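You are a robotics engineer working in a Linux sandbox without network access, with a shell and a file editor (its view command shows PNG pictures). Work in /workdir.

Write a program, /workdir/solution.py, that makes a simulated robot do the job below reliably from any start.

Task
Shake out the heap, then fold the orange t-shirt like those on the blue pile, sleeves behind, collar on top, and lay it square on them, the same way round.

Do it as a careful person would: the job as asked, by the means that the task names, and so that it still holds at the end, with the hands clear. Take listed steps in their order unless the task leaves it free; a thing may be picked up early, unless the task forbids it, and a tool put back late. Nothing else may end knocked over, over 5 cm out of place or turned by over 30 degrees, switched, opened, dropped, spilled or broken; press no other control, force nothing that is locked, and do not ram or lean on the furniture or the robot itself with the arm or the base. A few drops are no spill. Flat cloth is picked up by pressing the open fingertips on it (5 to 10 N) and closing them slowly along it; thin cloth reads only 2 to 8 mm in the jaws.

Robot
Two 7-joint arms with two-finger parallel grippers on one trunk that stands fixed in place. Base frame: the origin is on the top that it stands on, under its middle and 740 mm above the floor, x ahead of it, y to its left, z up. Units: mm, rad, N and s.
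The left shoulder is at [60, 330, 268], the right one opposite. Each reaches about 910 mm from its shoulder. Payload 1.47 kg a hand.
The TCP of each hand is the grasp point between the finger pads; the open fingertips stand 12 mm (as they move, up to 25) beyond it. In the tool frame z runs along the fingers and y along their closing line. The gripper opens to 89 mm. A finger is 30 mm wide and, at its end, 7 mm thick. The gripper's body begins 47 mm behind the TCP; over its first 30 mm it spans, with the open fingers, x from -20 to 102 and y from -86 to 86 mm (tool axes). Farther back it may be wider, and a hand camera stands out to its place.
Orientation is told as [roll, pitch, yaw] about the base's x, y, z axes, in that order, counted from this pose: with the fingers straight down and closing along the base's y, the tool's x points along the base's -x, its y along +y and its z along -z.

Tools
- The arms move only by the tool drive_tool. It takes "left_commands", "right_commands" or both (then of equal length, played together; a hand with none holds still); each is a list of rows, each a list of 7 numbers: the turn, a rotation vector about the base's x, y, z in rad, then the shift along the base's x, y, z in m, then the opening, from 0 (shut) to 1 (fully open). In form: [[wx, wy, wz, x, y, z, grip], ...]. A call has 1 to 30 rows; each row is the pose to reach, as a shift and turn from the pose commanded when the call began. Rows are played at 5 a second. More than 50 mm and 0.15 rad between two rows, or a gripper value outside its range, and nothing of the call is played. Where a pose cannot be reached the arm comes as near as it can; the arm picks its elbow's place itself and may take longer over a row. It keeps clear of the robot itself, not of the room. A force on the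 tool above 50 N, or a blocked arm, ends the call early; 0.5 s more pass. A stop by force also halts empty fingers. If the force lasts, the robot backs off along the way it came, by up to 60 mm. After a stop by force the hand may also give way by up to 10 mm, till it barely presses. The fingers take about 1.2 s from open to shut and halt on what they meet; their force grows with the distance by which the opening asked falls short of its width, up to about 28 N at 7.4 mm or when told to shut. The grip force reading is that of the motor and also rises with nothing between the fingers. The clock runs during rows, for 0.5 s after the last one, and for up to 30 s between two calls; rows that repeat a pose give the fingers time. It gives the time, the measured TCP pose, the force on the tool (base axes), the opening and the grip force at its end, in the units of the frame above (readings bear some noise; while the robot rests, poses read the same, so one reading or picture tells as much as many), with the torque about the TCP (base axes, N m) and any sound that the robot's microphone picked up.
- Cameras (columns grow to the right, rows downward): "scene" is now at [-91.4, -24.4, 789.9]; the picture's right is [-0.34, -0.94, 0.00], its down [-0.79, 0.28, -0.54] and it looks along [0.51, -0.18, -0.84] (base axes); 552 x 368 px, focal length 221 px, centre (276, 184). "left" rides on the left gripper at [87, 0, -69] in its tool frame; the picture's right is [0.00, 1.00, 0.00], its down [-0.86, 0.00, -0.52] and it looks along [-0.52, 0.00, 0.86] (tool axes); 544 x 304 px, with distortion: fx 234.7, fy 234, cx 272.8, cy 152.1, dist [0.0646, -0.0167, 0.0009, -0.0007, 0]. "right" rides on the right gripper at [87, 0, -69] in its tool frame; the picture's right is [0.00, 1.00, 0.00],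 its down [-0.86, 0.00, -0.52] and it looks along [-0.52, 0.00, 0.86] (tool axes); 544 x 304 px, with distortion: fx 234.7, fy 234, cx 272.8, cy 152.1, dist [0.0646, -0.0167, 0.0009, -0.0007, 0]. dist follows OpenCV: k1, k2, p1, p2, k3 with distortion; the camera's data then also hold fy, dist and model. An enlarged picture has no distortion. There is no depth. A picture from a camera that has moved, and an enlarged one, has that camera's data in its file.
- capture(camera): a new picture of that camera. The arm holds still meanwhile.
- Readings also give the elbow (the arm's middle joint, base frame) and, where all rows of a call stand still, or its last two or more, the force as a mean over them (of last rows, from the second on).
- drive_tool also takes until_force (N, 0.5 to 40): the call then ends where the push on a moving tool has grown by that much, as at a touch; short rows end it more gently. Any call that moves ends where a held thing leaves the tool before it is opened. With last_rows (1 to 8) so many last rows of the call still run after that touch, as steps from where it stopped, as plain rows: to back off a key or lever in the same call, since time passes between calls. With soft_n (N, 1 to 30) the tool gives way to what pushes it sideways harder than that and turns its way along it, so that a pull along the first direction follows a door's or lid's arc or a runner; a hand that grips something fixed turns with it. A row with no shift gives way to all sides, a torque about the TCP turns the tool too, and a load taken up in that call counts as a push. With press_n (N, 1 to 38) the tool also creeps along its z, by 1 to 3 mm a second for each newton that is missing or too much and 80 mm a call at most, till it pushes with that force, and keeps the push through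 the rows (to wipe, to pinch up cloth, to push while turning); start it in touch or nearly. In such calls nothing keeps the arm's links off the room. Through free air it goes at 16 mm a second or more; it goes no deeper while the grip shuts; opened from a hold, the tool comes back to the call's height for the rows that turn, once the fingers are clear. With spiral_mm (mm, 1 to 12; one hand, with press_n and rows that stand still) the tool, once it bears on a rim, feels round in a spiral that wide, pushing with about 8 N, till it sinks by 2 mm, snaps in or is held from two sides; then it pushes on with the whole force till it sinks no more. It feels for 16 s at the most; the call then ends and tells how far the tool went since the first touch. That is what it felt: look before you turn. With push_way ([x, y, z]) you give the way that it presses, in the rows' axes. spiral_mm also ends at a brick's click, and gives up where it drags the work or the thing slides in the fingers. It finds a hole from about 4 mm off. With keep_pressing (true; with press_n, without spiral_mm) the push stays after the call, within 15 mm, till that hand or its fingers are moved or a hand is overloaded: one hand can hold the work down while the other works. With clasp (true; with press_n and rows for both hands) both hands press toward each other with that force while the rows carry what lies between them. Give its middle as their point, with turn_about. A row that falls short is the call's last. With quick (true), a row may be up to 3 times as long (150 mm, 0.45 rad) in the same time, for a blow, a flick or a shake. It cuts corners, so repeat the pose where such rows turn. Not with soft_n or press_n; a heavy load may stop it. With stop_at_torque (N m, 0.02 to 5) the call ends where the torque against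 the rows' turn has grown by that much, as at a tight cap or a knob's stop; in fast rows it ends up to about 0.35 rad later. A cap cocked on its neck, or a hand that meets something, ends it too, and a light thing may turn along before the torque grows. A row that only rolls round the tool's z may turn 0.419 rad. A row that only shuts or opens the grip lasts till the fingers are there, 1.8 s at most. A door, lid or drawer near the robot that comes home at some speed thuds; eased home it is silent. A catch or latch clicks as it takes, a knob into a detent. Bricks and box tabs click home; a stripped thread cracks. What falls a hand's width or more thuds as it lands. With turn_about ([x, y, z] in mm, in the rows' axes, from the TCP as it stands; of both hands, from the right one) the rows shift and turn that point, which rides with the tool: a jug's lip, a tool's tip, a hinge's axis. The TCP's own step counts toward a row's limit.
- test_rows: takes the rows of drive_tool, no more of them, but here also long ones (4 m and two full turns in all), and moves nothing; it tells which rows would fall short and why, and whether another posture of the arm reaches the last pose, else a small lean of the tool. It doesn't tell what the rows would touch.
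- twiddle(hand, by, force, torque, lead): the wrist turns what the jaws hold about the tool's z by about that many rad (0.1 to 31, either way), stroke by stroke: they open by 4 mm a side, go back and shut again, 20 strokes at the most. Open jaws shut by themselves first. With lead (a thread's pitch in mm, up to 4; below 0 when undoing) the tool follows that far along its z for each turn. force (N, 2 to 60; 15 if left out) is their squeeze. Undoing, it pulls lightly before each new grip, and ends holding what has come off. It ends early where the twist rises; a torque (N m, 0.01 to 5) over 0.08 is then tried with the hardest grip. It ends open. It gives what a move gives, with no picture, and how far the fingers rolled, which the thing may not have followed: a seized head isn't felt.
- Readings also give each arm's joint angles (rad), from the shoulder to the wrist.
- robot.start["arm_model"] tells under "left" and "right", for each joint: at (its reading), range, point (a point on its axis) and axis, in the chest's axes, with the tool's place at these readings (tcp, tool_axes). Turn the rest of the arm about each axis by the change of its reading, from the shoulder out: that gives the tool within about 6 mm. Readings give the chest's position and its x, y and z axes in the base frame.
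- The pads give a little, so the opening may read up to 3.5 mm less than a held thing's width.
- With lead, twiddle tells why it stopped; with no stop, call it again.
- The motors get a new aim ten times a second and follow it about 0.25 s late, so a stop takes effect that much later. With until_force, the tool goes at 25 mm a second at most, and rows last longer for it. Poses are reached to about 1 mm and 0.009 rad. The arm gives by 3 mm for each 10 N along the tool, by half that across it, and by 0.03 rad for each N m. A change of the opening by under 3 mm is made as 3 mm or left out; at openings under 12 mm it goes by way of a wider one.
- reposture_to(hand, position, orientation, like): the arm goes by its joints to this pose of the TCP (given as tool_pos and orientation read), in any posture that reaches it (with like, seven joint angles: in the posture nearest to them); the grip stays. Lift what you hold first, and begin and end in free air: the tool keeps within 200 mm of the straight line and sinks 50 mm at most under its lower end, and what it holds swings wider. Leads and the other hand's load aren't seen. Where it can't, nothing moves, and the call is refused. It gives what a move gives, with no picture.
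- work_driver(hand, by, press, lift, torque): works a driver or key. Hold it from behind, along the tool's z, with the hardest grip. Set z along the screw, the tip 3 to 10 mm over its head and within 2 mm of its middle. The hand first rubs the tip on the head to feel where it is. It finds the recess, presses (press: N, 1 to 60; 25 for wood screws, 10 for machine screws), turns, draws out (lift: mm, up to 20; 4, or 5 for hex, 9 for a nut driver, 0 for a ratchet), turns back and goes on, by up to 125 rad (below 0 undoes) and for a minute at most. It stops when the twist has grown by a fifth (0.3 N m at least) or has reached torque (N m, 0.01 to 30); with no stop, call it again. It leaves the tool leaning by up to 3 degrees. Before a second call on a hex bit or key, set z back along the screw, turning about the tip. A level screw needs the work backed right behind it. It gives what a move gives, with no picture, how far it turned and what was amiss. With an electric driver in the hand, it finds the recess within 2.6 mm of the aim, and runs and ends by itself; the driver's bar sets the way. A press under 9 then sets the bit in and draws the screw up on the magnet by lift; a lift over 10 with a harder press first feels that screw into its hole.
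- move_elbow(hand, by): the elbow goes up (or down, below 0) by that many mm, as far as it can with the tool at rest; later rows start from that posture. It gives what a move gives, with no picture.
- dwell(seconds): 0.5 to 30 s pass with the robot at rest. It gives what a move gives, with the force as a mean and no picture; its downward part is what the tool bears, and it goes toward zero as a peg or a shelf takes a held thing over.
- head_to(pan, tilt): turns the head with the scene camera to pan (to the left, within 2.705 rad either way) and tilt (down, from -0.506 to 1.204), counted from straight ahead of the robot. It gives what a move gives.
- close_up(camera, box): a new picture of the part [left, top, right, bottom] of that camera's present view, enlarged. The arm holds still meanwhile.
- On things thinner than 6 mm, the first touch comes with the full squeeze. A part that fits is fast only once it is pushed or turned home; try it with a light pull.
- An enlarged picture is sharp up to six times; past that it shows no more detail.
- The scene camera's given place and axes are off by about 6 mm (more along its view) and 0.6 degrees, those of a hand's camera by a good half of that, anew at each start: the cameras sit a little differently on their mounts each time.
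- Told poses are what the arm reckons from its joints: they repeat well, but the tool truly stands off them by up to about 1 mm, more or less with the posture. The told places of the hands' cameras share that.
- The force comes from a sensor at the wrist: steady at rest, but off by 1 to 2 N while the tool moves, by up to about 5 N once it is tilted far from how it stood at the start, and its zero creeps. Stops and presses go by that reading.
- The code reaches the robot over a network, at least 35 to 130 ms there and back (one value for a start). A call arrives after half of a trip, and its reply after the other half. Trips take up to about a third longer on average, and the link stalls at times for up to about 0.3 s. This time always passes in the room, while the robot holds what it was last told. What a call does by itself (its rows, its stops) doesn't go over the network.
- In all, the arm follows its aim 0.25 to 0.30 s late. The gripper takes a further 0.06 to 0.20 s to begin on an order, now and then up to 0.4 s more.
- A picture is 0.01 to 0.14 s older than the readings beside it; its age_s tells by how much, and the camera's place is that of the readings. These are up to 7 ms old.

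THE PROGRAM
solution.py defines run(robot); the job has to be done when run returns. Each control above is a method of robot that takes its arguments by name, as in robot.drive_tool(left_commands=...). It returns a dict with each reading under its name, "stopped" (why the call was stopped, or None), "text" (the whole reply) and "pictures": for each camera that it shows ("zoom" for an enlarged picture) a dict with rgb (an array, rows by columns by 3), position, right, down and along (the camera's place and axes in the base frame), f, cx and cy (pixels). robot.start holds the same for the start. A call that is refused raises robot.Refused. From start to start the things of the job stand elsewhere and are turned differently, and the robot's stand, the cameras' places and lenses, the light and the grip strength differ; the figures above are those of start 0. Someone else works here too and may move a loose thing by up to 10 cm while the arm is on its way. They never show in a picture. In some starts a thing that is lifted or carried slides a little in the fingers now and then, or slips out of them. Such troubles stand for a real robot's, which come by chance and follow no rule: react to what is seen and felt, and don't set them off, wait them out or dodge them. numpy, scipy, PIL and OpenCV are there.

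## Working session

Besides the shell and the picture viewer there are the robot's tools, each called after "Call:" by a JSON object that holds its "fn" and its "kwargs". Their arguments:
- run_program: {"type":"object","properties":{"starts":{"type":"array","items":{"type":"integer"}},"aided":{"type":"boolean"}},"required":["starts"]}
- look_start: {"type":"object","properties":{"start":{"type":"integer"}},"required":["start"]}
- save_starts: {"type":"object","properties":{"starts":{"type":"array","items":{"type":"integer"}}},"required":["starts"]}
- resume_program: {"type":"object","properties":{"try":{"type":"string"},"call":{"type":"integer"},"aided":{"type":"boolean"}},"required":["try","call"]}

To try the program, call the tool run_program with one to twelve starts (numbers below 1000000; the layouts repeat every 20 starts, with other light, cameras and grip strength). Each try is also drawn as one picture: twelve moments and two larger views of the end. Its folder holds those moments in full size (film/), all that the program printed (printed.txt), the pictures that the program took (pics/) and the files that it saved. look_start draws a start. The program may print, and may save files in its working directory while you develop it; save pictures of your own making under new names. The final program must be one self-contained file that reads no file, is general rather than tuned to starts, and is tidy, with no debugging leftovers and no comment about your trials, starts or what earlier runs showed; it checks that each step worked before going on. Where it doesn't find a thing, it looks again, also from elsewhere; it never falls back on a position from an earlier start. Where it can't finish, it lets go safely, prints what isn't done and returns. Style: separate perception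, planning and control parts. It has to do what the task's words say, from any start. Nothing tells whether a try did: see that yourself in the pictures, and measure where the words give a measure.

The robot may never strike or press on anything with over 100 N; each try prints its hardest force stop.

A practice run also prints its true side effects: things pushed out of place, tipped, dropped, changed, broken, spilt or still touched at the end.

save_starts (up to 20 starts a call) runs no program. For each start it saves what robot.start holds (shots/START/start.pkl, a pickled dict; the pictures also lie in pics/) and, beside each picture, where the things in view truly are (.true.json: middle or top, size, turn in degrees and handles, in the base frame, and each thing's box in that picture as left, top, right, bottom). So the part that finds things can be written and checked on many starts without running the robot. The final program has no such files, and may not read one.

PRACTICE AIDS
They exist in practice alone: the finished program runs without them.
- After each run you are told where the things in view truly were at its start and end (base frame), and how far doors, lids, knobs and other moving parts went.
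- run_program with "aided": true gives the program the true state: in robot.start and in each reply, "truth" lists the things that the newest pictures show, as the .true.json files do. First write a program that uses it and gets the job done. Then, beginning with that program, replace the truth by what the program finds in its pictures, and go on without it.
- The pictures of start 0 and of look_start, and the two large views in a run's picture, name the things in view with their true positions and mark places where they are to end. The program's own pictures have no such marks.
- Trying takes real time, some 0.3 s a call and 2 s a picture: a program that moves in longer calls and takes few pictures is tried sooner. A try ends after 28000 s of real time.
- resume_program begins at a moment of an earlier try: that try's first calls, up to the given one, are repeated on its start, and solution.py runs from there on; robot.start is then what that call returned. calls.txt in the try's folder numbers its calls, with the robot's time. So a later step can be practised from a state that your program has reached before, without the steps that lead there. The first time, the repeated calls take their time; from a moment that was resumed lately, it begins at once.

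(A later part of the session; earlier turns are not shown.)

```bash
cd /workdir && cat src/plan.py src/arms.py
```

```text
# ---------------------------------------------------------------------------------------------
# Planning: where to pinch, and where to take what is pinched.
# ---------------------------------------------------------------------------------------------

class Grip:
    """A pinch at a place, with the jaws closing along a way from an opening."""

    def __init__(self, place, closing, opening):
        self.place, self.closing, self.opening = np.asarray(place, float), closing, opening

    def drag(self):
        """How far from the place the cloth lies that the closing fingers bring there."""
        return self.opening / 2 + 2


def reaches(grips):
    return np.array([dist(grip.place, SHOULDER[hand][:2]) for grip, hand in zip(grips, HANDS)])


def arm_gap(grips):
    """How near the arms come, seen from above, when the left hand takes the first grip and the right the second."""
    left, right = (np.linspace(SHOULDER[hand][:2], grip.place, 60) for grip, hand in zip(grips, HANDS))
    return np.linalg.norm(left[:, None] - right, axis=2).min()


def within_reach(grips):
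    uncrossed = unit(grips[0].place - grips[1].place)[1] > -0.25
    return uncrossed and arm_gap(grips) > 100 and reaches(grips).max() < 770


def left_first(grips):
    return max(grips, grips[::-1], key=arm_gap)


def tip_grips(cloth, room, attempt):
    """The two ends of a heap that lie farthest apart in some room; later attempts take a third corner in."""
    patches = outlines(cloth.mask & room)
    if not patches:
        raise Trouble("the shirt lies out of reach")
    rim = np.vstack(patches)
    gaps = np.linalg.norm(rim[:, None] - rim, axis=2)
    tips = [rim[i] for i in np.unravel_index(np.argmax(gaps), gaps.shape)]
    along, across = np.abs(Frame(np.mean(tips, axis=0), angle_of(tips[1] - tips[0])).local(rim)).T
    third = rim[np.argmax(across + 0.4 * along * (across > 0.5 * across.max()))]
    choices = []
    for pair in (tips, [third, tips[0]], [third, tips[1]]):
        ways = [unit(p - GRID[cloth.mask & room & (np.linalg.norm(GRID - p, axis=2) < 45)].mean(0)) for p in pair]
        inset = np.clip((dist(*pair) - 150) / 2, 0, 20)
        grips = left_first([Grip(p - inset * way, perp(way), 55) for p, way in zip(pair, ways)])
        if within_reach(grips) and dist(*pair) > (210 if choices else 140):
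            choices.append(grips)
    if not choices:
        raise Trouble("there is no room for two hands on the shirt")
    return choices[attempt % len(choices)]


def hem_corner(cloth, frame, sign):
    return cloth.extreme(frame.place((0, sign * HALF_BODY)), sign * frame.left - frame.along, 80)


def hem_is_clear(cloth, frame):
    """Whether the hem shows as a straight edge of its full width."""
    left, right = (hem_corner(cloth, frame, sign) for sign in (1, -1))
    hem = Frame((left + right) / 2, angle_of(left - right) - PI / 2)
    edge = hem.local([cloth.end(hem, across, -1) for across in range(-120, 121, 30)])[:, 0]
    return abs(dist(left, right) - 2 * HALF_BODY) < 30 and np.abs(edge).max() < 18


def hem_grips(cloth, frame):
    corners = [hem_corner(cloth, frame, sign) for sign in (1, -1)]
    left = unit(corners[0] - corners[1])
    along = -perp(left)
    return [Grip(c - 18 * sign * left + 12 * along, along, 42) for c, sign in zip(corners, (1, -1))]


def shoulder_grip(cloth, frame, sign):
    along, across = frame.local(cloth.outline).T
    widest = np.max(sign * across[along > along.max() - 190])
    return Grip(cloth.end(frame, sign * min(P["shoulder"], widest - 22)) - 10 * frame.along, frame.along, 44)


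def side_grips(cloth, frame):
    """Hem and shoulder of the side that the arms reach with more ease."""
    pairs = []
    for sign in (1, -1):
        top = cloth.end(frame, sign * 160) - 18 * frame.along - 8 * sign * frame.left
        hem = hem_corner(cloth, frame, sign) + 18 * frame.along - 12 * sign * frame.left
        pairs.append([Grip(hem, frame.left, 42), Grip(top, frame.left, 44)])
    return min(pairs, key=lambda pair: np.abs(reaches(pair) - 470).max())


def next_hold(cloth, shape, last):
    """The name and the grips of the hold that brings the shirt nearer to lying flat, face down.

    A shirt that lies face up is first laid crosswise, and then taken up from its other side.
    """
    holds = [("shoulders", [shoulder_grip(cloth, shape.frame, sign) for sign in (1, -1)])]
    if last == "side":
        holds.append(("hem", hem_grips(cloth, shape.frame)))
    elif last not in ("hem", "flat") and not shape.is_folded([(42, 140), (42, -140)]).any():
        holds.insert(0, ("hem", hem_grips(cloth, shape.frame)))
    if last == "tips" or shape.is_folded([(330, 0)]).any():
        choices = [(name, left_first(grips)) for name, grips in holds]
    else:
        choices = [(name, grips[::-1] if cloth.shows_print() else grips) for name, grips in holds]
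    if last != "side":
        choices.append(("side", side_grips(cloth, shape.frame)))
    choices += [(name, left_first(grips)) for name, grips in holds]
    return next((c for c in choices if within_reach(c[1])), choices[-1])


def free_lane(pile, outline, hem_x, margin, angles=(0.0,)):
    """The frame nearest to the robot's middle in which an outline lies clear of the pile."""
    taken = painted(pile.corners(margin))
    frames = [Frame((hem_x, y), angle) for y in np.arange(-10.0, -221.0, -10.0) for angle in angles]
    return next((frame for frame in frames if not (painted(frame.place(outline)) & taken).any()), frames[-1])


def lay_path(hold, lane, far_edge):
    """Where the middle between the hands goes to lay the hanging shirt out: x, y and z."""
    if hold == "tips":
        lane = max(lane, -150)
        return [(210, lane, 430), (240, lane, 370), (far_edge - 80, lane, 105)]
    if hold == "hem":
        return [(far_edge + 25, lane, 470), (far_edge - 75, lane, 390), (205, lane, 65)]
    if hold == "side":
        lane, end = np.clip(lane, -190, -120), far_edge - 52
        return [(end - 370, lane, 425), (end - 325, lane, 385), (end - 40, lane, 70), (end, lane, 32)]
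    end = far_edge + P["edge"]
    return [(end - 385, lane, 435), (end - 345, lane, 395), (end - 60, lane, 100), (end, lane, 85), (end, lane, 32)]


def clearance_slide(pile, grip):
    """How far to the right the shirt has to go for the fingers at a grip to clear the pile."""
    return next((by for by in range(0, 100, 10) if not pile.covers(grip.place - (0, by), 42)), 100)


def lies_flat(cloth, flat, lane):
    """Whether the shirt lies flat and face down in its lane, with its collar ahead."""
    log("  READY", round(flat.score, 3), round(flat.frame.origin[0]), round(flat.frame.origin[1] - lane), round(flat.frame.angle, 2))  #DBG
    return (flat.score > 0.925 and not cloth.shows_print() and abs(wrap(flat.frame.angle)) < 0.2
            and flat.frame.origin[0] > 125 and -100 < flat.frame.origin[1] - lane < 60)


def collar_is_out(cloth, frame, far_edge):
    """Whether the shirt has its full length, or hangs over the table's edge."""
    ends = np.array([cloth.end(frame, across) for across in (-85, 0, 85)])
    log("  COLLAR", frame.local(ends)[:, 0].round(), ends[:, 0].round(), far_edge)  #DBG
    return ((frame.local(ends)[:, 0] > 408) | (ends[:, 0] > far_edge - 3)).all()


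def sleeve_tip(cloth, frame, sign):
    return cloth.extreme(frame.place((330, sign * 220)), sign * frame.left + 0.4 * frame.along, 90)


def sleeves_are_out(cloth, frame, right_edge):
    """Whether both sleeves have their full length, or hang over the table's edge."""
    tips = np.array([sleeve_tip(cloth, frame, sign) for sign in (1, -1)])
    log("  SLEEVES", frame.local(tips).round().tolist(), tips[1, 1])  #DBG
    return ((np.abs(frame.local(tips)[:, 1]) > 214) | (tips[:, 1] < right_edge + 6)).all()


def sleeve_strokes(frame, pile):
    """The strokes that smooth the sleeves from the shoulders outward, as far as the pile leaves room."""
    strokes = [np.linspace(*frame.place([(350, sign * 125), (292, sign * 245)]), 30) for sign in (1, -1)]
    return [(stroke[0], stroke[~pile.covers(stroke, 40)][-1]) for stroke in strokes]


def side_fold(cloth, frame, sign, half_width):
    """The grips for folding one side in, the way that it goes, and each hand's distance from the fold."""
    seam = cloth.side(frame, sign, 30, 220)
    out = sign * seam.left
    grips = [Grip(sleeve_tip(cloth, frame, sign) - 7 * out - 8 * seam.along, out, 40),
             Grip(hem_corner(cloth, frame, sign) - 3 * out + 18 * seam.along, out, 40)][::sign]
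    radii = [HALF_BODY + (g.place - seam.origin) @ out - g.drag() - half_width + more
             for g, more in zip(grips, (P["narrow"], P["taper"])[::sign])]
    return grips, -out, radii


def near_grips(cloth, box, inset, opening, least_span):
    """Grips at both near corners of a partly folded shirt, and how much of it lies beyond them."""
    end = box.length / 2
    slants = [wrap(cloth.side(box.frame, sign, 30 - end, end - 40).angle - box.frame.angle) for sign in (1, -1)]
    frame = Frame(box.frame.origin, box.frame.angle + np.mean(slants))
    sides = [frame.local(cloth.side(frame, sign, 30 - end, 110 - end).place((25 - end, 0)))[1] for sign in (1, -1)]
    half = max(sides[0] - sides[1] - 26, least_span) / 2
    across = np.mean(sides) + np.array([half, -half])
    station = max(frame.local(cloth.end(frame, b, -1))[0] for b in across) + inset
    return [Grip(frame.place((station, b)), frame.along, opening) for b in across], end - station


def stack_path(pile, length):
    """Where the middle between the hands goes to lay the shirt, which hangs from its fold, on the pile."""
    steps = [(-0.92, 1.12), (-0.88, 0.80), (-0.70, 0.73), (-0.48, 0.60), (-0.28, 0.42), (-0.11, 0.22)]
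    if P["path"] == "glance": steps = [(-1.0, 1.12), (-0.80, 0.86), (-0.63, 0.70), (-0.45, 0.54), (-0.27, 0.38), (-0.11, 0.21)]  #DBG
    steps = np.vstack([np.array(steps) * length, (0.0, P["low"])]) + (length / 2 + P["past"], pile.top + TIP)
    return [(*pile.frame.place((along, 0)), z) for along, z in steps]


def arc(radius, short=0.0):
    """Shifts onward and up that turn a flap over its fold, ending an angle short of flat."""
    turns = np.linspace(0, PI - short, 9)[1:]
    share = turns / turns[-1]
    return list(zip(radius * (1 - np.cos(turns)), radius * np.sin(turns) * (0.75 + 0.25 * share ** 4) + 8 * share))


def yaws_for(grips, goal=None):
    """Each hand's yaw: its wrist has room to take the grips across a frame, and the cameras don't meet."""
    span = grips[0].place - grips[1].place
    options = []
    for hand, grip, sign in zip(HANDS, grips, (1, -1)):
        middle = later = middle_yaw(hand, grip.place)
        if goal is not None:
            later = middle_yaw(hand, goal.place((0, sign * np.linalg.norm(span) / 2)))
            later -= wrap(angle_of(goal.left) - angle_of(span))
        yaws = [middle + wrap(angle_of(s * grip.closing) - PI / 2 - middle) for s in (1, -1)]
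        options.append([(yaw, max(abs(yaw - middle), abs(yaw - later) - 0.2),
                         max(0.0, sign * heading(yaw) @ unit(span))) for yaw in yaws])

    def cost(pair):
        room = np.linalg.norm(span) - 95 - 90 * (pair[0][2] + pair[1][2])
        return sum(roll ** 2 + 100 * max(0.0, roll - YAW_PLAY) for _, roll, _ in pair) + 0.5 * max(0.0, -room)

    return [option[0] for option in min(((a, b) for a in options[0] for b in options[1]), key=cost)]
# ---------------------------------------------------------------------------------------------
# Control
# ---------------------------------------------------------------------------------------------

FULL_OPEN = 88.8
TIP = 24.0                       # fingertips beyond the TCP when half shut or shut
UPPER_ARM, FOREARM = 297.7, 351.2
YAW_PLAY = 2.85                  # how far the wrist rolls from its middle
PARK = {"left": (380.0, 480.0, 300.0), "right": (380.0, -480.0, 300.0)}


def middle_yaw(hand, p):
    """The tool's yaw at p with the wrist in the middle of its range."""
    return angle_of(np.asarray(p[:2]) - SHOULDER[hand][:2]) + PI


def rotation_of(yaw, lean):
    """Lean is the way that the fingers swing out from straight down, times the angle."""
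    return Rotation.from_rotvec([lean[1], -lean[0], 0.0]) * Rotation.from_euler("z", yaw)


def tip_shift(lean):
    """How far the TCP moves when an upright hand leans about its fingertips."""
    return TIP * (rotation_of(0.0, lean).apply([0.0, 0.0, 1.0]) - (0.0, 0.0, 1.0))


def lean_to_reach(hand, p, lean, way=None):
    """The lean nearest to the wished one that leaves the arm neither stretched nor folded back.

    What has to be added goes along a given way, if that is of any use, else along the arm.
    """
    offset = np.asarray(p, float) - SHOULDER[hand]
    if way is None or way @ unit(offset[:2]) < 0.5:
        way = unit(offset[:2])
    extra = np.arange(-0.9, 1.2 if np.hypot(*offset[:2]) > 350 else 0.005, 0.01)
    leans = np.asarray(lean, float) + extra[:, None] * way
    tilt = np.linalg.norm(leans, axis=1, keepdims=True) + 1e-9
    fingers = np.hstack([leans / tilt * np.sin(tilt), -np.cos(tilt)])
    flange = offset - 246.0 * fingers
    outward = np.append(unit(offset[:2]), 0.3)
    side = outward - fingers * (fingers @ outward)[:, None]
    wrist = flange - 76.0 * side / np.linalg.norm(side, axis=1, keepdims=True)
    reach = np.linalg.norm(wrist, axis=1)
    bend = np.arccos(np.clip((UPPER_ARM ** 2 + reach ** 2 - FOREARM ** 2) / (2 * UPPER_ARM * reach), -1, 1))
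    elbow = UPPER_ARM * np.cos(np.arctan2(wrist[:, 2], wrist[:, :2] @ outward[:2]) + bend)
    strain = np.maximum(0.0, np.maximum(160.0 - reach, reach - 622.0)) + np.maximum(0.0, -105.0 - elbow)
    return leans[np.argmin(strain + np.abs(extra))]


class Arms:
    """Moves both hands along way points and checks that they got there.

    A pose is [x, y, z, yaw, lean x, lean y, opening]. A wish is the same for an upright hand,
    which then leans about its fingertips. A way point is a dict that changes any of the wish's
    p (position), z, by (a shift), yaw, lean and w (opening), in at least n rows.
    """

    def __init__(self, robot):
        self.robot = robot
        self.reply = robot.start
        self.pose = {hand: np.append(np.zeros(6), self.width(hand)) for hand in HANDS}
        self.wish = {hand: np.zeros(7) for hand in HANDS}
        self.sync()

    def call(self, name, **args):
        t = time.time()  #DBG
        reply = getattr(self.robot, name)(**args)
        log_call(self, name, reply, t)  #DBG
        if "left_tool_pos" in reply:
            self.reply = reply
        return reply

    def sync(self):
        """Takes the measured poses as the commanded ones."""
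        for hand in HANDS:
            p = np.array(self.reply[hand + "_tool_pos"], float)
            turn = Rotation.from_euler("xyz", self.reply[hand + "_orientation"])
            fingers = turn.apply([0.0, 0.0, -1.0])
            lean = unit(fingers[:2]) * np.arctan2(np.hypot(*fingers[:2]), -fingers[2])
            yaw = (rotation_of(0.0, lean).inv() * turn).as_rotvec()[2]
            roll = self.reply[hand + "_joint angles"][6] * SIDE[hand]
            near = middle_yaw(hand, p) + roll
            p[2] -= 0.3 * max(0.0, self.force(hand)[2] - 1.0)
            self.pose[hand] = np.array([*p, near + wrap(yaw - near), *lean, self.pose[hand][6]])
            self.wish[hand] = np.array([*(p - tip_shift(lean)), self.pose[hand][3],
                                        *self.wish[hand][4:6], self.pose[hand][6]])

    def at(self, hand):
        return self.wish[hand][:3].copy()

    def yaw(self, hand):
        return self.wish[hand][3]

    def width(self, hand):
        return self.reply[hand + "_width"]

    def force(self, hand):
        return np.array(self.reply[hand + "_ft_force"], float)

    @staticmethod
    def feasible(hand, wish):
        pose = wish.copy()
        middle = middle_yaw(hand, wish)
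        pose[3] = np.clip(wish[3], middle - YAW_PLAY, middle + YAW_PLAY)
        pose[4:6] = lean_to_reach(hand, wish[:3], wish[4:6])
        pose[:3] += tip_shift(pose[4:6])
        return pose

    def move(self, ways, step=48.0, hold=0, **options):
        """Plays the way points of each hand in `ways` together."""
        ways = {h: [w] if isinstance(w, dict) else w for h, w in ways.items()}
        turn = 0.4 if options.get("quick") else 0.14
        poses = {h: [] for h in ways}
        for index in range(max(len(w) for w in ways.values())):
            goal, rows = {}, 1
            for hand, way in ways.items():
                point = way[index] if index < len(way) else {}
                g = goal[hand] = self.wish[hand].copy()
                g[:len(point.get("p", ()))] = point.get("p", ())
                g[2] = point.get("z", g[2])
                g[:3] += point.get("by", 0.0)
                g[3], g[4:6] = point.get("yaw", g[3]), point.get("lean", g[4:6])
                g[6] = point.get("w", g[6])
                change = g - self.wish[hand]
                rows = max(rows, point.get("n", 1), int(np.ceil(np.linalg.norm(change[:3]) / step)),
                           int(np.ceil(np.linalg.norm(change[3:6]) / turn)))
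            for hand in ways:
                for wish in np.linspace(self.wish[hand], goal[hand], rows + 1)[1:]:
                    poses[hand].append(self.feasible(hand, wish))
                self.wish[hand] = goal[hand]
        for hand in ways:
            poses[hand] += [poses[hand][-1]] * hold
        while next(iter(poses.values())):
            if self.play(poses, options):
                break

    def rows_for(self, poses, scale):
        """Up to 30 rows for each hand; puts poses in between where a step is too long."""
        rows = {h: [] for h in poses}
        last = {h: np.zeros(6) for h in poses}
        back = {h: rotation_of(self.pose[h][3], self.pose[h][4:6]).inv() for h in poses}
        done = 0
        while done < min(30, len(next(iter(poses.values())))):
            new = {}
            for hand in poses:
                pose = poses[hand][done]
                turn = (rotation_of(pose[3], pose[4:6]) * back[hand]).as_rotvec()
                new[hand] = np.append(turn, (pose[:3] - self.pose[hand][:3]) / 1000)
            if done and any(np.linalg.norm(last[h][:3]) > 2.6 for h in poses):
                break
            if any(dist(new[h][:3], last[h][:3]) > 0.149 * scale
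                   or dist(new[h][3:], last[h][3:]) > 0.0499 * scale for h in poses):
                for hand in poses:
                    before = poses[hand][done - 1] if done else self.pose[hand]
                    poses[hand].insert(done, (before + poses[hand][done]) / 2)
                continue
            for hand in poses:
                grip = np.clip(poses[hand][done][6] / FULL_OPEN, 0.0, 1.0)
                rows[hand].append([float(v) for v in (*new[hand], grip)])
            last, done = new, done + 1
        return rows

    def play(self, poses, options):
        """Plays and removes the first poses. True if the call ended at the asked force."""
        rows = self.rows_for(poses, 3 if options.get("quick") else 1)
        reply = self.call("drive_tool", **{h + "_commands": r for h, r in rows.items()}, **options)
        for hand in poses:
            self.pose[hand] = poses[hand][len(rows[hand]) - 1]
            del poses[hand][:len(rows[hand])]
        miss = max(dist(reply[h + "_tool_pos"], self.pose[h][:3]) for h in poses)
        stopped = reply["stopped"]
        off = [round((Rotation.from_euler("xyz", reply[h + "_orientation"]) * rotation_of(self.pose[h][3], self.pose[h][4:6]).inv()).magnitude(), 2) for h in poses]  #DBG
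        if max(off) > 0.06 and not stopped: log("  TWISTED", off)  #DBG
        if stopped or miss > 10 or "press_n" in options:
            self.sync()
        if stopped and "until_force" in options and "as was asked" in stopped:
            return True
        if stopped:
            raise Trouble(stopped)
        if miss > 25 and "press_n" not in options:
            raise Trouble("a hand fell short by %.0f mm" % miss)
        return False

    def travel(self, goals, then=(), hold=1):
        """Swings empty hands round their shoulders to their goals, and on through further way points."""
        def inward(hand):
            ends = [angle_of(p[:2] - SHOULDER[hand][:2]) for p in (self.wish[hand], goals[hand]["p"])]
            return (ends[0] - ends[1]) * SIDE[hand]

        ways = {}
        for hand in sorted(goals, key=inward, reverse=True):
            goal = goals[hand]
            wish = np.array([*goal["p"], goal["yaw"], *goal["lean"], self.wish[hand][6]])
            ways[hand] = [goal if self.reposture(hand, wish) else self.halfway(hand, wish), goal, *then]
        self.move(ways, step=110, hold=hold, quick=True)

    def halfway(self, hand, wish):
        """A way point toward a wish that keeps the hand away from its own shoulder."""
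        middle = (self.wish[hand] + wish) / 2
        ends = [p[:2] - SHOULDER[hand][:2] for p in (self.wish[hand], wish)]
        if dist(middle[:2], SHOULDER[hand][:2]) < 380:
            middle[:2] = SHOULDER[hand][:2] + 380 * unit(unit(ends[0]) + unit(ends[1]))
        return dict(p=middle[:3], yaw=middle[3], lean=middle[4:6])

    def reposture(self, hand, wish):
        """Takes a hand to a wish by its joints, with the elbow straight up. False if it can't go so."""
        pose = self.feasible(hand, wish)
        middle = middle_yaw(hand, pose)
        like = [SIDE[hand] * (PI - middle), 0.0, 0.0, 1.9, 0.0, 1.2, SIDE[hand] * (pose[3] - middle)]
        try:
            reply = self.call("reposture_to", hand=hand, position=pose[:3].tolist(), like=like,
                              orientation=rotation_of(pose[3], pose[4:6]).as_euler("xyz").tolist())
        except self.robot.Refused as refusal:
            log("  REFUSED", hand, pose.round(1), str(refusal)[:200])  #DBG
            return False
        self.wish[hand] = wish.copy()
        self.sync()
        if reply["stopped"]:
            raise Trouble(reply["stopped"])
        return True

    def parked(self, hand):
        middle = middle_yaw(hand, PARK[hand])
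        return dict(p=PARK[hand], yaw=np.clip(self.yaw(hand), middle - 1.6, middle + 1.6), lean=(0, 0))

    def park(self, hands=HANDS):
        """Takes the empty hands out of the head camera's view."""
        goals = {hand: self.parked(hand) for hand in hands if dist(self.at(hand), PARK[hand]) > 10}
        if goals:
            self.travel(goals, hold=0)
```

```bash
cd /workdir && cat src/skills.py
```

```text
class Eyes:
    """Takes the pictures, and learns the head camera's error from what the hands' cameras see."""

    AREA = [(x, y, 0) for x in (120, 625) for y in (-440, 250)]
    WIDE = [(x, y, 0) for x in (80, 625) for y in (-440, 560)]

    def __init__(self, arms):
        self.arms = arms
        self.error, self.pixels, self.places = np.zeros(6), [], []
        self.scene = self.bare = self.edges = self.pile_patch = self.seen_by_head = None

    def survey(self, pan, tilt):
        """Aims the head, and finds the table's edges."""
        self.arms.park()
        self.arms.call("head_to", pan=pan, tilt=tilt)
        self.error, self.pixels, self.places = np.zeros(6), [], []
        self.scene = self.picture("scene")
        self.bare = self.enlarged(self.AREA)
        self.edges = table_edges(Map(self.bare, 0))

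    def picture(self, camera):
        return self.arms.call("capture", camera=camera)["pictures"][camera]

    def enlarged(self, places):
        pixels = np.clip(project(self.scene, places), 0, self.scene["rgb"].shape[1::-1])
        box = [int(v) for v in (*pixels.min(0), *pixels.max(0))]
        return corrected(self.arms.call("close_up", camera="scene", box=box)["pictures"]["zoom"], self.error)

    def from_above(self, hand, place, height, aside=0.0, turned=False):
        """A picture from a hand's camera that looks down on a place, from over it or from aside."""
        middle = middle_yaw(hand, place)
        yaw = middle + PI / 2 * (1 if (self.arms.yaw(hand) > middle) != turned else -1)
        side, tilt = -heading(yaw), 0.37 - np.arctan2(aside, height)
        tcp = place + side * (aside - 87 * np.cos(tilt) + 69 * np.sin(tilt))
        z = height - 87 * np.sin(tilt) - 69 * np.cos(tilt)
        p = np.append(tcp, z) - tip_shift(side * tilt)
        self.arms.travel({hand: dict(p=p, yaw=yaw, lean=side * tilt, w=FULL_OPEN)}, hold=2)
        return self.picture(hand)

    def cloth(self):
        """The shirt as the head sees it, with the arms out of the way; failing that, as a hand sees it."""
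        self.arms.park()
        for area in (self.AREA, self.WIDE):
            with suppress(Trouble):
                self.seen_by_head = Cloth(Map(self.enlarged(area), 5), self.edges)
                if self.seen_by_head.whole or area is self.WIDE:
                    return self.seen_by_head
        for y in (-300, -50, 200):
            with suppress(Trouble):
                return self.heap(np.array([330.0, y]), 8)
        raise Trouble("the orange shirt is nowhere in view")

    def heap(self, place, z):
        """The shirt from straight above, where its height hides nothing."""
        hand = "left" if place[1] > 50 else "right"
        return Cloth(Map(self.from_above(hand, place, 430), z, 190), self.edges)

    def blue_by_head(self):
        return Map(corrected(self.picture("scene"), self.error), 30)

    def pile(self):
        self.arms.park()
        outline = blue_outline(self.blue_by_head(), (400, 0))
        place = middle_of(outline)
        views = ((110.0, False), (0.0, False), (0.0, True))
        pile = measure_pile(*[self.from_above("left", place, 400, *view) for view in views], place)
        self.pile_patch = painted(outline)
        log("  pile", pile.frame.origin.round(), round(np.degrees(pile.frame.angle) + 90), round(pile.width), round(pile.length), round(pile.top))  #DBG
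        return pile

    def pile_moved(self):
        """Whether the head sees blue cloth beside the place where the pile was."""
        beside = grown(self.pile_patch, 60) & ~grown(self.pile_patch, 12)
        log("  beside", area_of(self.blue_by_head().blue & beside))  #DBG
        return area_of(self.blue_by_head().blue & beside) > 1200

    def faults(self, pile):
        """What is wrong with the shirt on the pile, seen from above with the hand turned both ways."""
        views = [Map(self.from_above("left", pile.frame.origin, 420, turned=turned), pile.top + 25, 190)
                 for turned in (False, True)]
        first, second = (Cloth(view, self.edges) for view in views)
        show_pile(self, views[0], pile, "result", 0)  #DBG
        return faults_of(first.outline + (second.middle - first.middle) / 2, first.shows_print(), pile)

    def check(self, cloth, grips, most_wrong):
        """Where the grips truly lie, as seen by the hands that hover over them."""
        places = []
        for hand, grip in zip(HANDS, grips):
            shift, wrong = shift_between(cloth, Map(self.picture(hand), cloth.z, 165), grip.place)
            log("  shift", hand, shift, round(wrong, 3))  #DBG
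            if wrong > most_wrong or np.abs(shift).max() > 32:
                raise Trouble("the shirt no longer lies where it was seen")
            places.append(grip.place + shift)
        if cloth is self.seen_by_head:
            self.pixels += [project(corrected(self.scene, self.error), (*g.place, 5)) for g in grips]
            self.places += [(*place, 5) for place in places]
        return places

    def learn(self):
        if self.places:
            before = corrected(self.bare, -self.error)
            self.error = camera_error(self.scene, np.array(self.pixels), np.array(self.places))
            self.bare = corrected(before, self.error)
            self.edges = table_edges(Map(self.bare, 0))
            log("  edges", self.edges, self.error.round(3))  #DBG


class Hands:
    """What the two hands do with cloth."""

    HOVER = 122.0

    def __init__(self, arms, eyes):
        self.arms, self.eyes = arms, eyes

    def both(self, way, **options):
        self.arms.move({hand: way for hand in HANDS}, **options)

    def holds(self, hand):
        return self.arms.pose[hand][6] < 1 and self.arms.width(hand) > 0.8

    def line(self):
        """The middle between the hands, the angle from the right one to the left one, and their distance."""
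        left, right = (self.arms.at(hand) for hand in HANDS)
        return (left + right) / 2, angle_of(left - right), dist(left[:2], right[:2])

    def hover(self, grips, goal=None, level=0.0, detour=0.0):
        """Brings the open hands over their grips; where these are close, the hands keep and lean apart."""
        span = grips[0].place - grips[1].place
        apart = unit(span) * np.clip((220 - np.linalg.norm(span)) / 50, 0, 1.3)
        goals = {hand: dict(p=(*(grip.place + 15 * sign * apart), level + self.HOVER + detour), yaw=yaw,
                            lean=-0.1 * sign * apart, w=grip.opening)
                 for hand, grip, yaw, sign in zip(HANDS, grips, yaws_for(grips, goal), (1, -1))}
        self.arms.travel(goals, [dict(z=level + self.HOVER)], hold=2)

    def pinch(self, cloth, grips, goal=None, heap=False, abreast=False, level=0.0):
        """Presses both open hands on the cloth, draws it back from the table's edge, and closes them along it."""
        level = max(level, cloth.z - 8)
        self.hover(grips, goal, level, 60 if heap else 0)
        places = self.eyes.check(cloth, grips, 0.3 if heap else 0.15)
        self.eyes.learn()
        if abreast:
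            shift = np.mean([place - grip.place for place, grip in zip(places, grips)], axis=0)
            places = [grip.place + shift for grip in grips]
        self.arms.move({hand: [dict(p=(*place, level + z)) for z in (70, TIP + 16, TIP + 6)]
                        for hand, place in zip(HANDS, places)}, step=60)
        back = np.clip(max(place[0] for place in places) + 26 - self.eyes.edges[0], 0, 45)
        self.both([dict(n=3), dict(by=(-back, 0, 0)), dict(w=0, n=4)], step=12, press_n=7)
        self.check_hold()

    def check_hold(self):
        if not all(self.holds(hand) for hand in HANDS):
            raise Trouble("a hand holds no cloth")

    def carry(self, middles, angle=None, span=None, inward=None, **options):
        """Takes the middle between the hands along a path; they turn and part on the way to its last point.

        With an inward lean given, the fingers keep it, so that they don't shear the cloth between them.
        """
        start, first_angle, first_span = self.line()
        turn = 0.0 if angle is None else wrap(angle - first_angle)
        span = first_span if span is None else span
        last = middles[-2] if len(middles) > 1 else start
        count = max(1, int(np.ceil(abs(turn) / 0.3)))
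        shares = np.append(np.zeros(len(middles) - 1), np.arange(1, count + 1) / count)
        ways = {hand: [] for hand in HANDS}
        for middle, share in zip([*middles[:-1], *np.linspace(last, middles[-1], count + 1)[1:]], shares):
            left = heading(first_angle + share * turn)
            for hand, sign in zip(HANDS, (1, -1)):
                p = middle + np.append(sign * left * (first_span + share * (span - first_span)) / 2, 0.0)
                ways[hand].append(dict(p=p, yaw=self.arms.yaw(hand) + share * turn))
                if inward is not None:
                    ways[hand][-1]["lean"] = lean_to_reach(hand, p, -sign * inward * left, -perp(left))
        self.arms.move(ways, **options)
        self.check_hold()

    def shake(self, by, times=2):
        by = np.array(by, float)
        self.both([dict(by=-by), dict(by=by)] * times, step=149, quick=True)
        self.check_hold()

    def stretch(self, most):
        """Parts the hands until the cloth between them is taut, and eases it again."""
        middle = self.line()[0]
        self.carry([middle], span=most, until_force=3)
        self.carry([middle], span=self.line()[2] - 7)

    def release(self, onward, opening=36.0, hands=HANDS, sweep=0.0):
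        """Opens so that the finger on the cloth's side stays where it is, brushes onward, and rises."""
        onward = np.append(onward, 0.0)
        way = [dict(w=opening, by=onward * opening / 2, n=3), dict(n=1),
               dict(by=sweep * (onward + (0, 0, 0.4)), n=1 + int(sweep / 15)), dict(by=(0, 0, 100))]
        self.arms.move({hand: way for hand in hands})

    def turn_over(self, way, radii, short):
        self.arms.move({hand: [dict(p=self.arms.at(hand) + (*(onward * way), up)) for onward, up in arc(radius, short)]
                        for hand, radius in zip(HANDS, radii)})
        self.check_hold()
        self.release(way, sweep=P["sweep"])

    def slide(self, frame, goal, places):
        """Presses the cloth at two places of its frame and draws it along the table into another frame."""
        self.hover([Grip(place, frame.along, 30) for place in frame.place(places)])
        self.both([dict(z=70), dict(z=TIP + 16), dict(z=TIP + 6)], step=60)
        turn = wrap(goal.angle - frame.angle)
        self.arms.move({hand: [dict(n=3), dict(p=place, yaw=self.arms.yaw(hand) + turn)]
                        for hand, place in zip(HANDS, goal.place(places))}, step=20, press_n=4)
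        self.both([dict(by=(0, 0, 95))])

    def smooth(self, strokes):
        """Draws the fingertips along two strokes, just over flat cloth, so that they take along what stands up."""
        self.hover([Grip(start, unit(end - start), 18) for start, end in strokes])
        self.both([dict(z=70), dict(z=TIP + 14), dict(z=TIP + P["graze"], n=2)], step=60)
        self.arms.move({hand: [dict(p=end)] for hand, (_, end) in zip(HANDS, strokes)}, step=20)
        self.both([dict(by=(0, 0, 95))])

    def drop(self):
        """Opens the hands where they are, and parks them."""
        self.arms.sync()
        with suppress(Trouble):
            self.both([dict(w=45, n=3)])
        with suppress(Trouble):
            self.arms.park()

    def let_go(self, lane):
        """Lays whatever is still held on the free part of the table, and lifts the hands clear."""
        self.arms.sync()
        holding = [hand for hand in HANDS if self.holds(hand)]
        low = [hand for hand in holding if self.arms.at(hand)[2] < 60]
        free = [hand for hand in HANDS if hand not in holding or len(low) == len(holding)]
        if free:
            self.arms.move({hand: [dict(w=45), dict(z=max(self.arms.at(hand)[2], 170))] for hand in free})
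            self.arms.park(free)
        if len(free) == 1:
            self.arms.move({holding[0]: [dict(z=450), dict(p=(270, lane, 450)), dict(p=(490, lane, 70))]})
        elif not free:
            self.carry([(*self.line()[0][:2], 450), (270, lane, 450)], PI / 2)
            self.carry([(490, lane, 70)])
        if len(free) < 2:
            self.release((1, 0), 45, holding)
```

```bash
cd /workdir && cat src/job.py src/dbg2.py; cat lg.sh sm.sh
```

```text
class Job:
    """The steps of the task. Each begins with a fresh look, and names the step that is to follow it."""

    HEAD_POSES = ((0.0, 0.9), (0.15, 1.0), (-0.15, 0.8))

    def __init__(self, robot):
        self.arms = Arms(robot)
        self.eyes = Eyes(self.arms)
        self.hands = Hands(self.arms, self.eyes)
        self.pile = self.last_hold = None
        self.failures = self.heap_holds = self.sleeve_shakes = self.tries = 0
        self.smoothed = False
        self.step = self.survey

    @property
    def far_edge(self):
        return self.eyes.edges[0]

    @property
    def hem_x(self):
        """Where the hem of the flat shirt is to lie."""
        return self.far_edge - 422

    def lane(self):
        """The y at which the flat shirt lies clear of the pile."""
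        return min(free_lane(self.pile, SHIRT, self.hem_x, 38).origin[1], -20.0)

    def start_over(self, reason):
        self.step = self.spread
        self.last_hold, self.sleeve_shakes = "fold", 0
        raise Trouble(reason)

    def look(self):
        """The shirt as it lies now. The pile is measured anew if someone has moved it."""
        self.arms.park()
        if self.eyes.pile_moved():
            with suppress(Trouble):
                self.pile = self.eyes.pile()
        return self.eyes.cloth()

    def survey(self):
        self.eyes.survey(*self.HEAD_POSES[self.failures % len(self.HEAD_POSES)])
        self.pile = self.eyes.pile()
        self.step = self.spread
        if self.arms.robot.start['time'] > 5: self.step, self.last_hold = getattr(self, P['resume']), P['last']  #DBG

    def heap_hold(self, cloth):
        """A closer view of a shirt that shows no shape, and two places where it can be pinched."""
        if self.pile.covers(cloth.points, 50).mean() > 0.6:
            cloth = self.eyes.heap(self.pile.frame.origin, self.pile.top + 23)
            room = self.pile.covers(GRID, -10)
        else:
            with suppress(Trouble):
                close = self.eyes.heap(cloth.middle - (20, 0), 8)
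                cloth = close if close.whole else cloth
            room = ~self.pile.covers(GRID, 42) & (GRID[..., 0] > 150) & (GRID[..., 0] < self.far_edge + 10)
        return cloth, tip_grips(cloth, room, self.heap_holds + self.failures)

    def spread(self):
        """Lifts the shirt by two places, shakes it and lays it out, until it lies flat and face down."""
        cloth = self.look()
        flat, folded = fit_shirt(cloth, {None: None, "side": -PI / 2}.get(self.last_hold, 0.0))
        show(self, cloth, "spread", [flat, folded])  #DBG
        last = "hem" if self.failures == 2 else self.last_hold
        if last == "shoulders" and self.failures < 2 and lies_flat(cloth, flat, self.lane()):
            beyond = flat.frame.origin[0] - self.hem_x
            if beyond > 20:
                return self.draw_back(flat.frame, beyond)
            if collar_is_out(cloth, flat.frame, self.far_edge):
                if self.smoothed or sleeves_are_out(cloth, flat.frame, self.eyes.edges[1]) or self.sleeve_shakes > 1:
                    return self.fold_left(cloth, flat.frame)
                last, self.sleeve_shakes = "flat", self.sleeve_shakes + 1
        hold, grips = next_hold(cloth, folded, last)
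        shapeless = folded.score < (0.72 if hem_is_clear(cloth, folded.frame) else 0.84)
        if shapeless or self.failures > 3 or self.pile.covers([g.place for g in grips], 40).any():
            hold, (cloth, grips) = "tips", self.heap_hold(cloth)
        show(self, cloth, hold, [], grips)  #DBG
        self.hands.pinch(cloth, grips, Frame((350, -50), 0), heap=hold == "tips")
        self.smoothed = False
        self.last_hold, self.heap_holds = hold, (self.heap_holds + 1) * (hold == "tips")
        self.shake_out(hold)

    def shake_out(self, hold):
        hands, lane = self.hands, self.lane()
        middle, _, span = hands.line()
        hands.carry([middle + (0, 0, 95), (380, max(lane, -100), 480)], PI / 2, span if hold == "tips" else span - 15)
        if hold == "tips":
            hands.shake((0, 0, 120))
        hands.stretch(540 if hold == "tips" else span + 20)
        hands.shake((100, 0, 0) if hold == "hem" else (0, 0, 90))
        path = lay_path(hold, lane, self.far_edge)
        hands.carry(path[:1], hold=3)
        hands.carry(path[1:])
        hands.release(unit(np.subtract(path[-1], path[-2])[:2]), 44)

    def draw_back(self, frame, by):
        """Draws the shirt by its hem off the table's edge, where its collar hangs."""
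        self.hands.slide(frame, Frame(frame.place((-by, 0)), frame.angle), [(45, 120), (45, -120)])

    def fold_side(self, cloth, grips, way, radii):
        show(self, cloth, "side", [], grips, radii)  #DBG
        self.hands.pinch(cloth, grips)
        self.hands.turn_over(way, radii, P["short"])

    def fold_left(self, cloth, frame):
        """Folds the left side in, or first draws the shirt away if its sleeve lies too near the pile."""
        grips, way, radii = side_fold(cloth, frame, 1, self.pile.width / 2)
        by = clearance_slide(self.pile, grips[0])
        if by:
            self.hands.slide(frame, Frame(frame.origin - (0, by + 6), frame.angle), [(330, -110), (90, -110)])
        elif not self.smoothed:
            detail(self, cloth)  #DBG
            self.hands.smooth(sleeve_strokes(frame, self.pile))
            self.smoothed = True
        else:
            detail(self, cloth)  #DBG
            self.fold_side(cloth, grips, way, radii)
            self.step = self.fold_right

    def fold_right(self):
        """Folds the right side in, or first draws the shirt into the room that the left fold has freed."""
        cloth = self.look()
        _, shape = fit_shirt(cloth, 0.0)
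        show(self, cloth, "left folded", [shape])  #DBG
        if shape.score < 0.86 or abs(wrap(shape.frame.angle)) > 0.35:
            self.start_over("the left side is not folded straight")
        frame = shape.frame
        outline = clipped(SHIRT, np.array([0.0, 1.0]), self.pile.width / 2)
        goal = free_lane(self.pile, outline, frame.origin[0], 18, (0.0, -0.08, -0.16))
        if frame.origin[1] < goal.origin[1] - 35:
            self.hands.slide(frame, goal, [(330, 68), (60, 68)])
        else:
            self.fold_side(cloth, *side_fold(cloth, frame, -1, self.pile.width / 2))
            self.step = self.fold_half

    def fold_half(self):
        """Folds the hem up to the shoulders."""
        cloth = self.look()
        box = Box(cloth.outline, 0.0)
        show(self, cloth, "strip", [], [], [box.length, box.width, box.fill * 100])  #DBG
        detail(self, cloth)  #DBG
        if abs(box.width - self.pile.width) > 24 or box.length < 400 or box.fill < 0.86:
            self.start_over("the sides are not folded straight")
        grips, beyond = near_grips(cloth, box, 12, 42, 136)
        radius = beyond - grips[0].drag() - self.pile.length + P["more"]
        show(self, cloth, "half", [], grips, [radius])  #DBG
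        self.hands.pinch(cloth, grips, Frame(box.frame.place((150, 0)), box.frame.angle), abreast=True)
        self.hands.turn_over(grips[0].closing, [radius] * 2, 0.1)
        self.step = self.stack

    def stack(self):
        """Lifts the folded shirt by its fold, so that it turns face up, and lays it on the pile, collar first."""
        cloth = self.look()
        box = Box(cloth.outline, 0.0)
        show(self, cloth, "packet", [], [], [box.length, box.width, box.fill * 100])  #DBG
        detail(self, cloth)  #DBG
        self.pile = self.eyes.pile()
        grips, beyond = near_grips(cloth, box, P["inset"], P["open"], 156)
        show(self, cloth, "stack", [], grips, [beyond])  #DBG
        hands, frame, path = self.hands, self.pile.frame, stack_path(self.pile, box.length)
        hands.pinch(cloth, grips, frame, abreast=True, level=6)
        middle, _, span = hands.line()
        lifted = middle[:2] + grips[0].closing * beyond * 0.5
        hands.carry([(*lifted, TIP + beyond * 0.7), (*lifted, path[0][2])], step=35)
        hang(self, "packet")  #DBG
        if self.eyes.pile_moved():
            self.start_over("the pile was moved")
        hands.carry(path[:1], frame.angle + PI / 2, span + P["taut"], P["inward"], step=30, hold=4)
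        hands.carry(path[1:4], inward=P["inward"], step=25)  #DBG
        hang(self, "mid", self.pile); path = path[3:]  #DBG
        hands.carry(path[1:], inward=P["inward"], step=25)
        hang(self, "down", self.pile)  #DBG
        hands.release(frame.along, sweep=P["brush"])
        self.step = self.check

    def check(self):
        self.arms.park()
        hang(self, "end", self.pile, 60)  #DBG
        faults = self.eyes.faults(self.pile)
        profile(self)  #DBG
        self.arms.park()
        self.tries += 1
        if P["redo"] == 2 and self.tries == 1: faults = faults + ["test"]; P["path"] = {"taut": "glance", "glance": "taut"}[P["path"]]  #DBG
        if faults and P["redo"] and self.tries < 2:
            self.start_over("the shirt is on the pile, but " + " and ".join(faults))
        print(faults)  #DBG
        self.step = None

    def recover(self):
        """Frees the hands after a step that went wrong; one that keeps going wrong is given up."""
        self.failures += 1
        if self.failures > 2 and self.step not in (self.survey, self.spread):
            self.step, self.last_hold = self.spread, "fold"
        try:
            self.hands.let_go(self.lane() if self.pile else 0.0)
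        except Trouble as trouble:
            log("  TROUBLE 2", trouble)  #DBG
            self.hands.drop()


def run(robot):
    job = Job(robot)
    reason = "the shirt would not lie flat"
    for _ in range(P["steps"]):
        try:
            job.step()
            job.failures = 0
        except Trouble as trouble:
            reason = str(trouble)
            log("  TROUBLE", trouble)  #DBG
            print(str(trouble)[:60])  #DBG
            job.recover()
        if job.step is None:
            return
        if job.failures > 7:
            break
    print("Not done: the shirt is not folded on the pile (%s)." % reason)
P = {}
K = [0]
def show(job, cloth, tag, shapes=(), grips=(), nums=()):
    im = cloth.rgb[..., ::-1].copy()
    for s, col in zip(shapes, ((0, 255, 0), (255, 255, 0))):
        for p in s.parts():
            if len(p) > 2: cv2.polylines(im, [cells_of(p)], True, col, 1)
    for g, col in zip(grips, ((255, 0, 0), (0, 255, 255))):
        for sg in (1, -1):
            q = g.place + sg * g.closing * (g.opening / 2 + 3)
            cv2.line(im, cells_of(q + 15 * perp(g.closing)).tolist(), cells_of(q - 15 * perp(g.closing)).tolist(), col, 2)
    im = cv2.flip(im[20:320, 20:400], -1).copy()
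    txt = " ".join([f"{s.score:.3f}" for s in shapes] + [f"{v:.0f}" for v in nums])
    cv2.putText(im, txt, (2, 294), 0, 0.5, (255, 255, 255), 1)
    K[0] += 1
    cv2.imwrite(f"d{K[0]:02d}_{tag.replace(' ', '_')}.png", im)
    log("  SHOW", K[0], tag, txt, *[np.round([*s.frame.origin, np.degrees(wrap(s.frame.angle)), np.degrees(s.values[3]), s.values[4]]) for s in shapes], "print", area_of(cloth.print))
    if shapes or nums: tlog(job.arms, tag)
def keep(job, tag, pic):
    K[0] += 1
    cv2.imwrite(f"d{K[0]:02d}_{tag.replace(' ', '_')}.png", pic["rgb"][..., ::-1])
def show_pile(eyes, view, pile, tag, *nums):
    g = np.stack(np.meshgrid(np.arange(160, -160, -1.), np.arange(200, -200, -1.), indexing="ij"), -1)
    c = ((pile.frame.place(g) - ORIGIN) / CELL)[..., ::-1].astype(np.float32)
    im = cv2.remap(view.rgb, c, None, cv2.INTER_CUBIC)
    cv2.rectangle(im, (200 - 94, 160 - 114), (200 + 94, 160 + 114), (0, 255, 0), 1)
    txt = " ".join(f"{v:.0f}" for v in np.hstack(nums))
    cv2.putText(im, txt, (2, 314), 0, 0.55, (255, 255, 255), 1)
    keep(None, tag, dict(rgb=im)); log("  PILEVIEW", tag, txt); plog(eyes.arms, pile)
def plog(arms, pile):
    t, b = truth_of(arms), truth_of(arms, "blue")
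    if t and b:
        f = Frame(b["centre"][:2], np.radians(b["yaw"] - 90))
        L = lambda p: [int(v) for v in (*f.local(p[:2]), p[2])]
        log("  INPILE own", [L(p) for p in t["own_corners"]], "box", [L(p)[:2] for p in t["corners"]], "neck", L(t["neck"]), "top", t["top_z"], "pile seen", L([*pile.frame.origin, np.degrees(pile.frame.angle - f.angle)]))
def hang(job, tag, pile=None, top=None):
    m = job.hands.line()[0]; c = m[:2] if pile is None else pile.frame.origin
    r = 170 if pile is not None or job.hands.line()[2] < 200 else 260
    keep(job, "h_" + tag, job.eyes.enlarged([(c[0] + i * 110, c[1] + j * r, z) for i in (-1.4, 1) for j in (-1, 1) for z in (0, top or m[2])]))
    tlog(job.arms, tag)
def detail(job, cloth):
    lo, hi = cloth.outline.min(0) - 20, cloth.outline.max(0) + 20
    keep(job, "detail", job.eyes.enlarged([(x, y, 0) for x in (lo[0], hi[0]) for y in (lo[1], hi[1])]))
def profile(job):
    o = job.pile.frame.origin
    pic = job.eyes.from_above("left", o, 190, 300, job.arms.yaw("left") > middle_yaw("left", o))
    pix = project(dict(pic, dist=None), [(*c, z) for c in job.pile.corners(25) for z in (0, 100)])
    pix = np.clip(pix, 0, (544, 304))
    keep(job, "profile", job.arms.call("close_up", camera="left", box=[int(v) for v in (*pix.min(0), *pix.max(0))])["pictures"]["zoom"])
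_run = run
def run(robot):
    import traceback
    v = variant() // 20 % 6 if robot.start['time'] < 5 else int(re.findall(r'runs/(\d+)', os.getcwd())[0]) - FIRST_RUN
    for k, vals in VARIANTS.items(): P[k] = vals[v % len(vals)]
    log("wall", time.strftime("%H:%M:%S"), P)
    try: _run(robot)
    except Exception as e:
        log(traceback.format_exc()); print("CRASH", repr(e)[:80])
    log("wall", time.strftime("%H:%M:%S"))
grep -v -e capture -e close_up runs/$1/log.txt | sed -E 's/drive_tool //; s/ F [-0-9.]+ [-0-9.]+ / Fz/g' | cut -c1-${2:-200}
for d in runs/$1_*; do echo == $d; grep -E "${2:-SHOW|TROUBLE|FAULTS|AIM|READY|COLLAR}" $d/log.txt | sed -E 's/ print.*//; s/  SHOW //; s/ +/ /g' | cut -c1-${3:-70} | tr '\n' ';'; echo; grep INPILE $d/log.txt | tail -1; done
```

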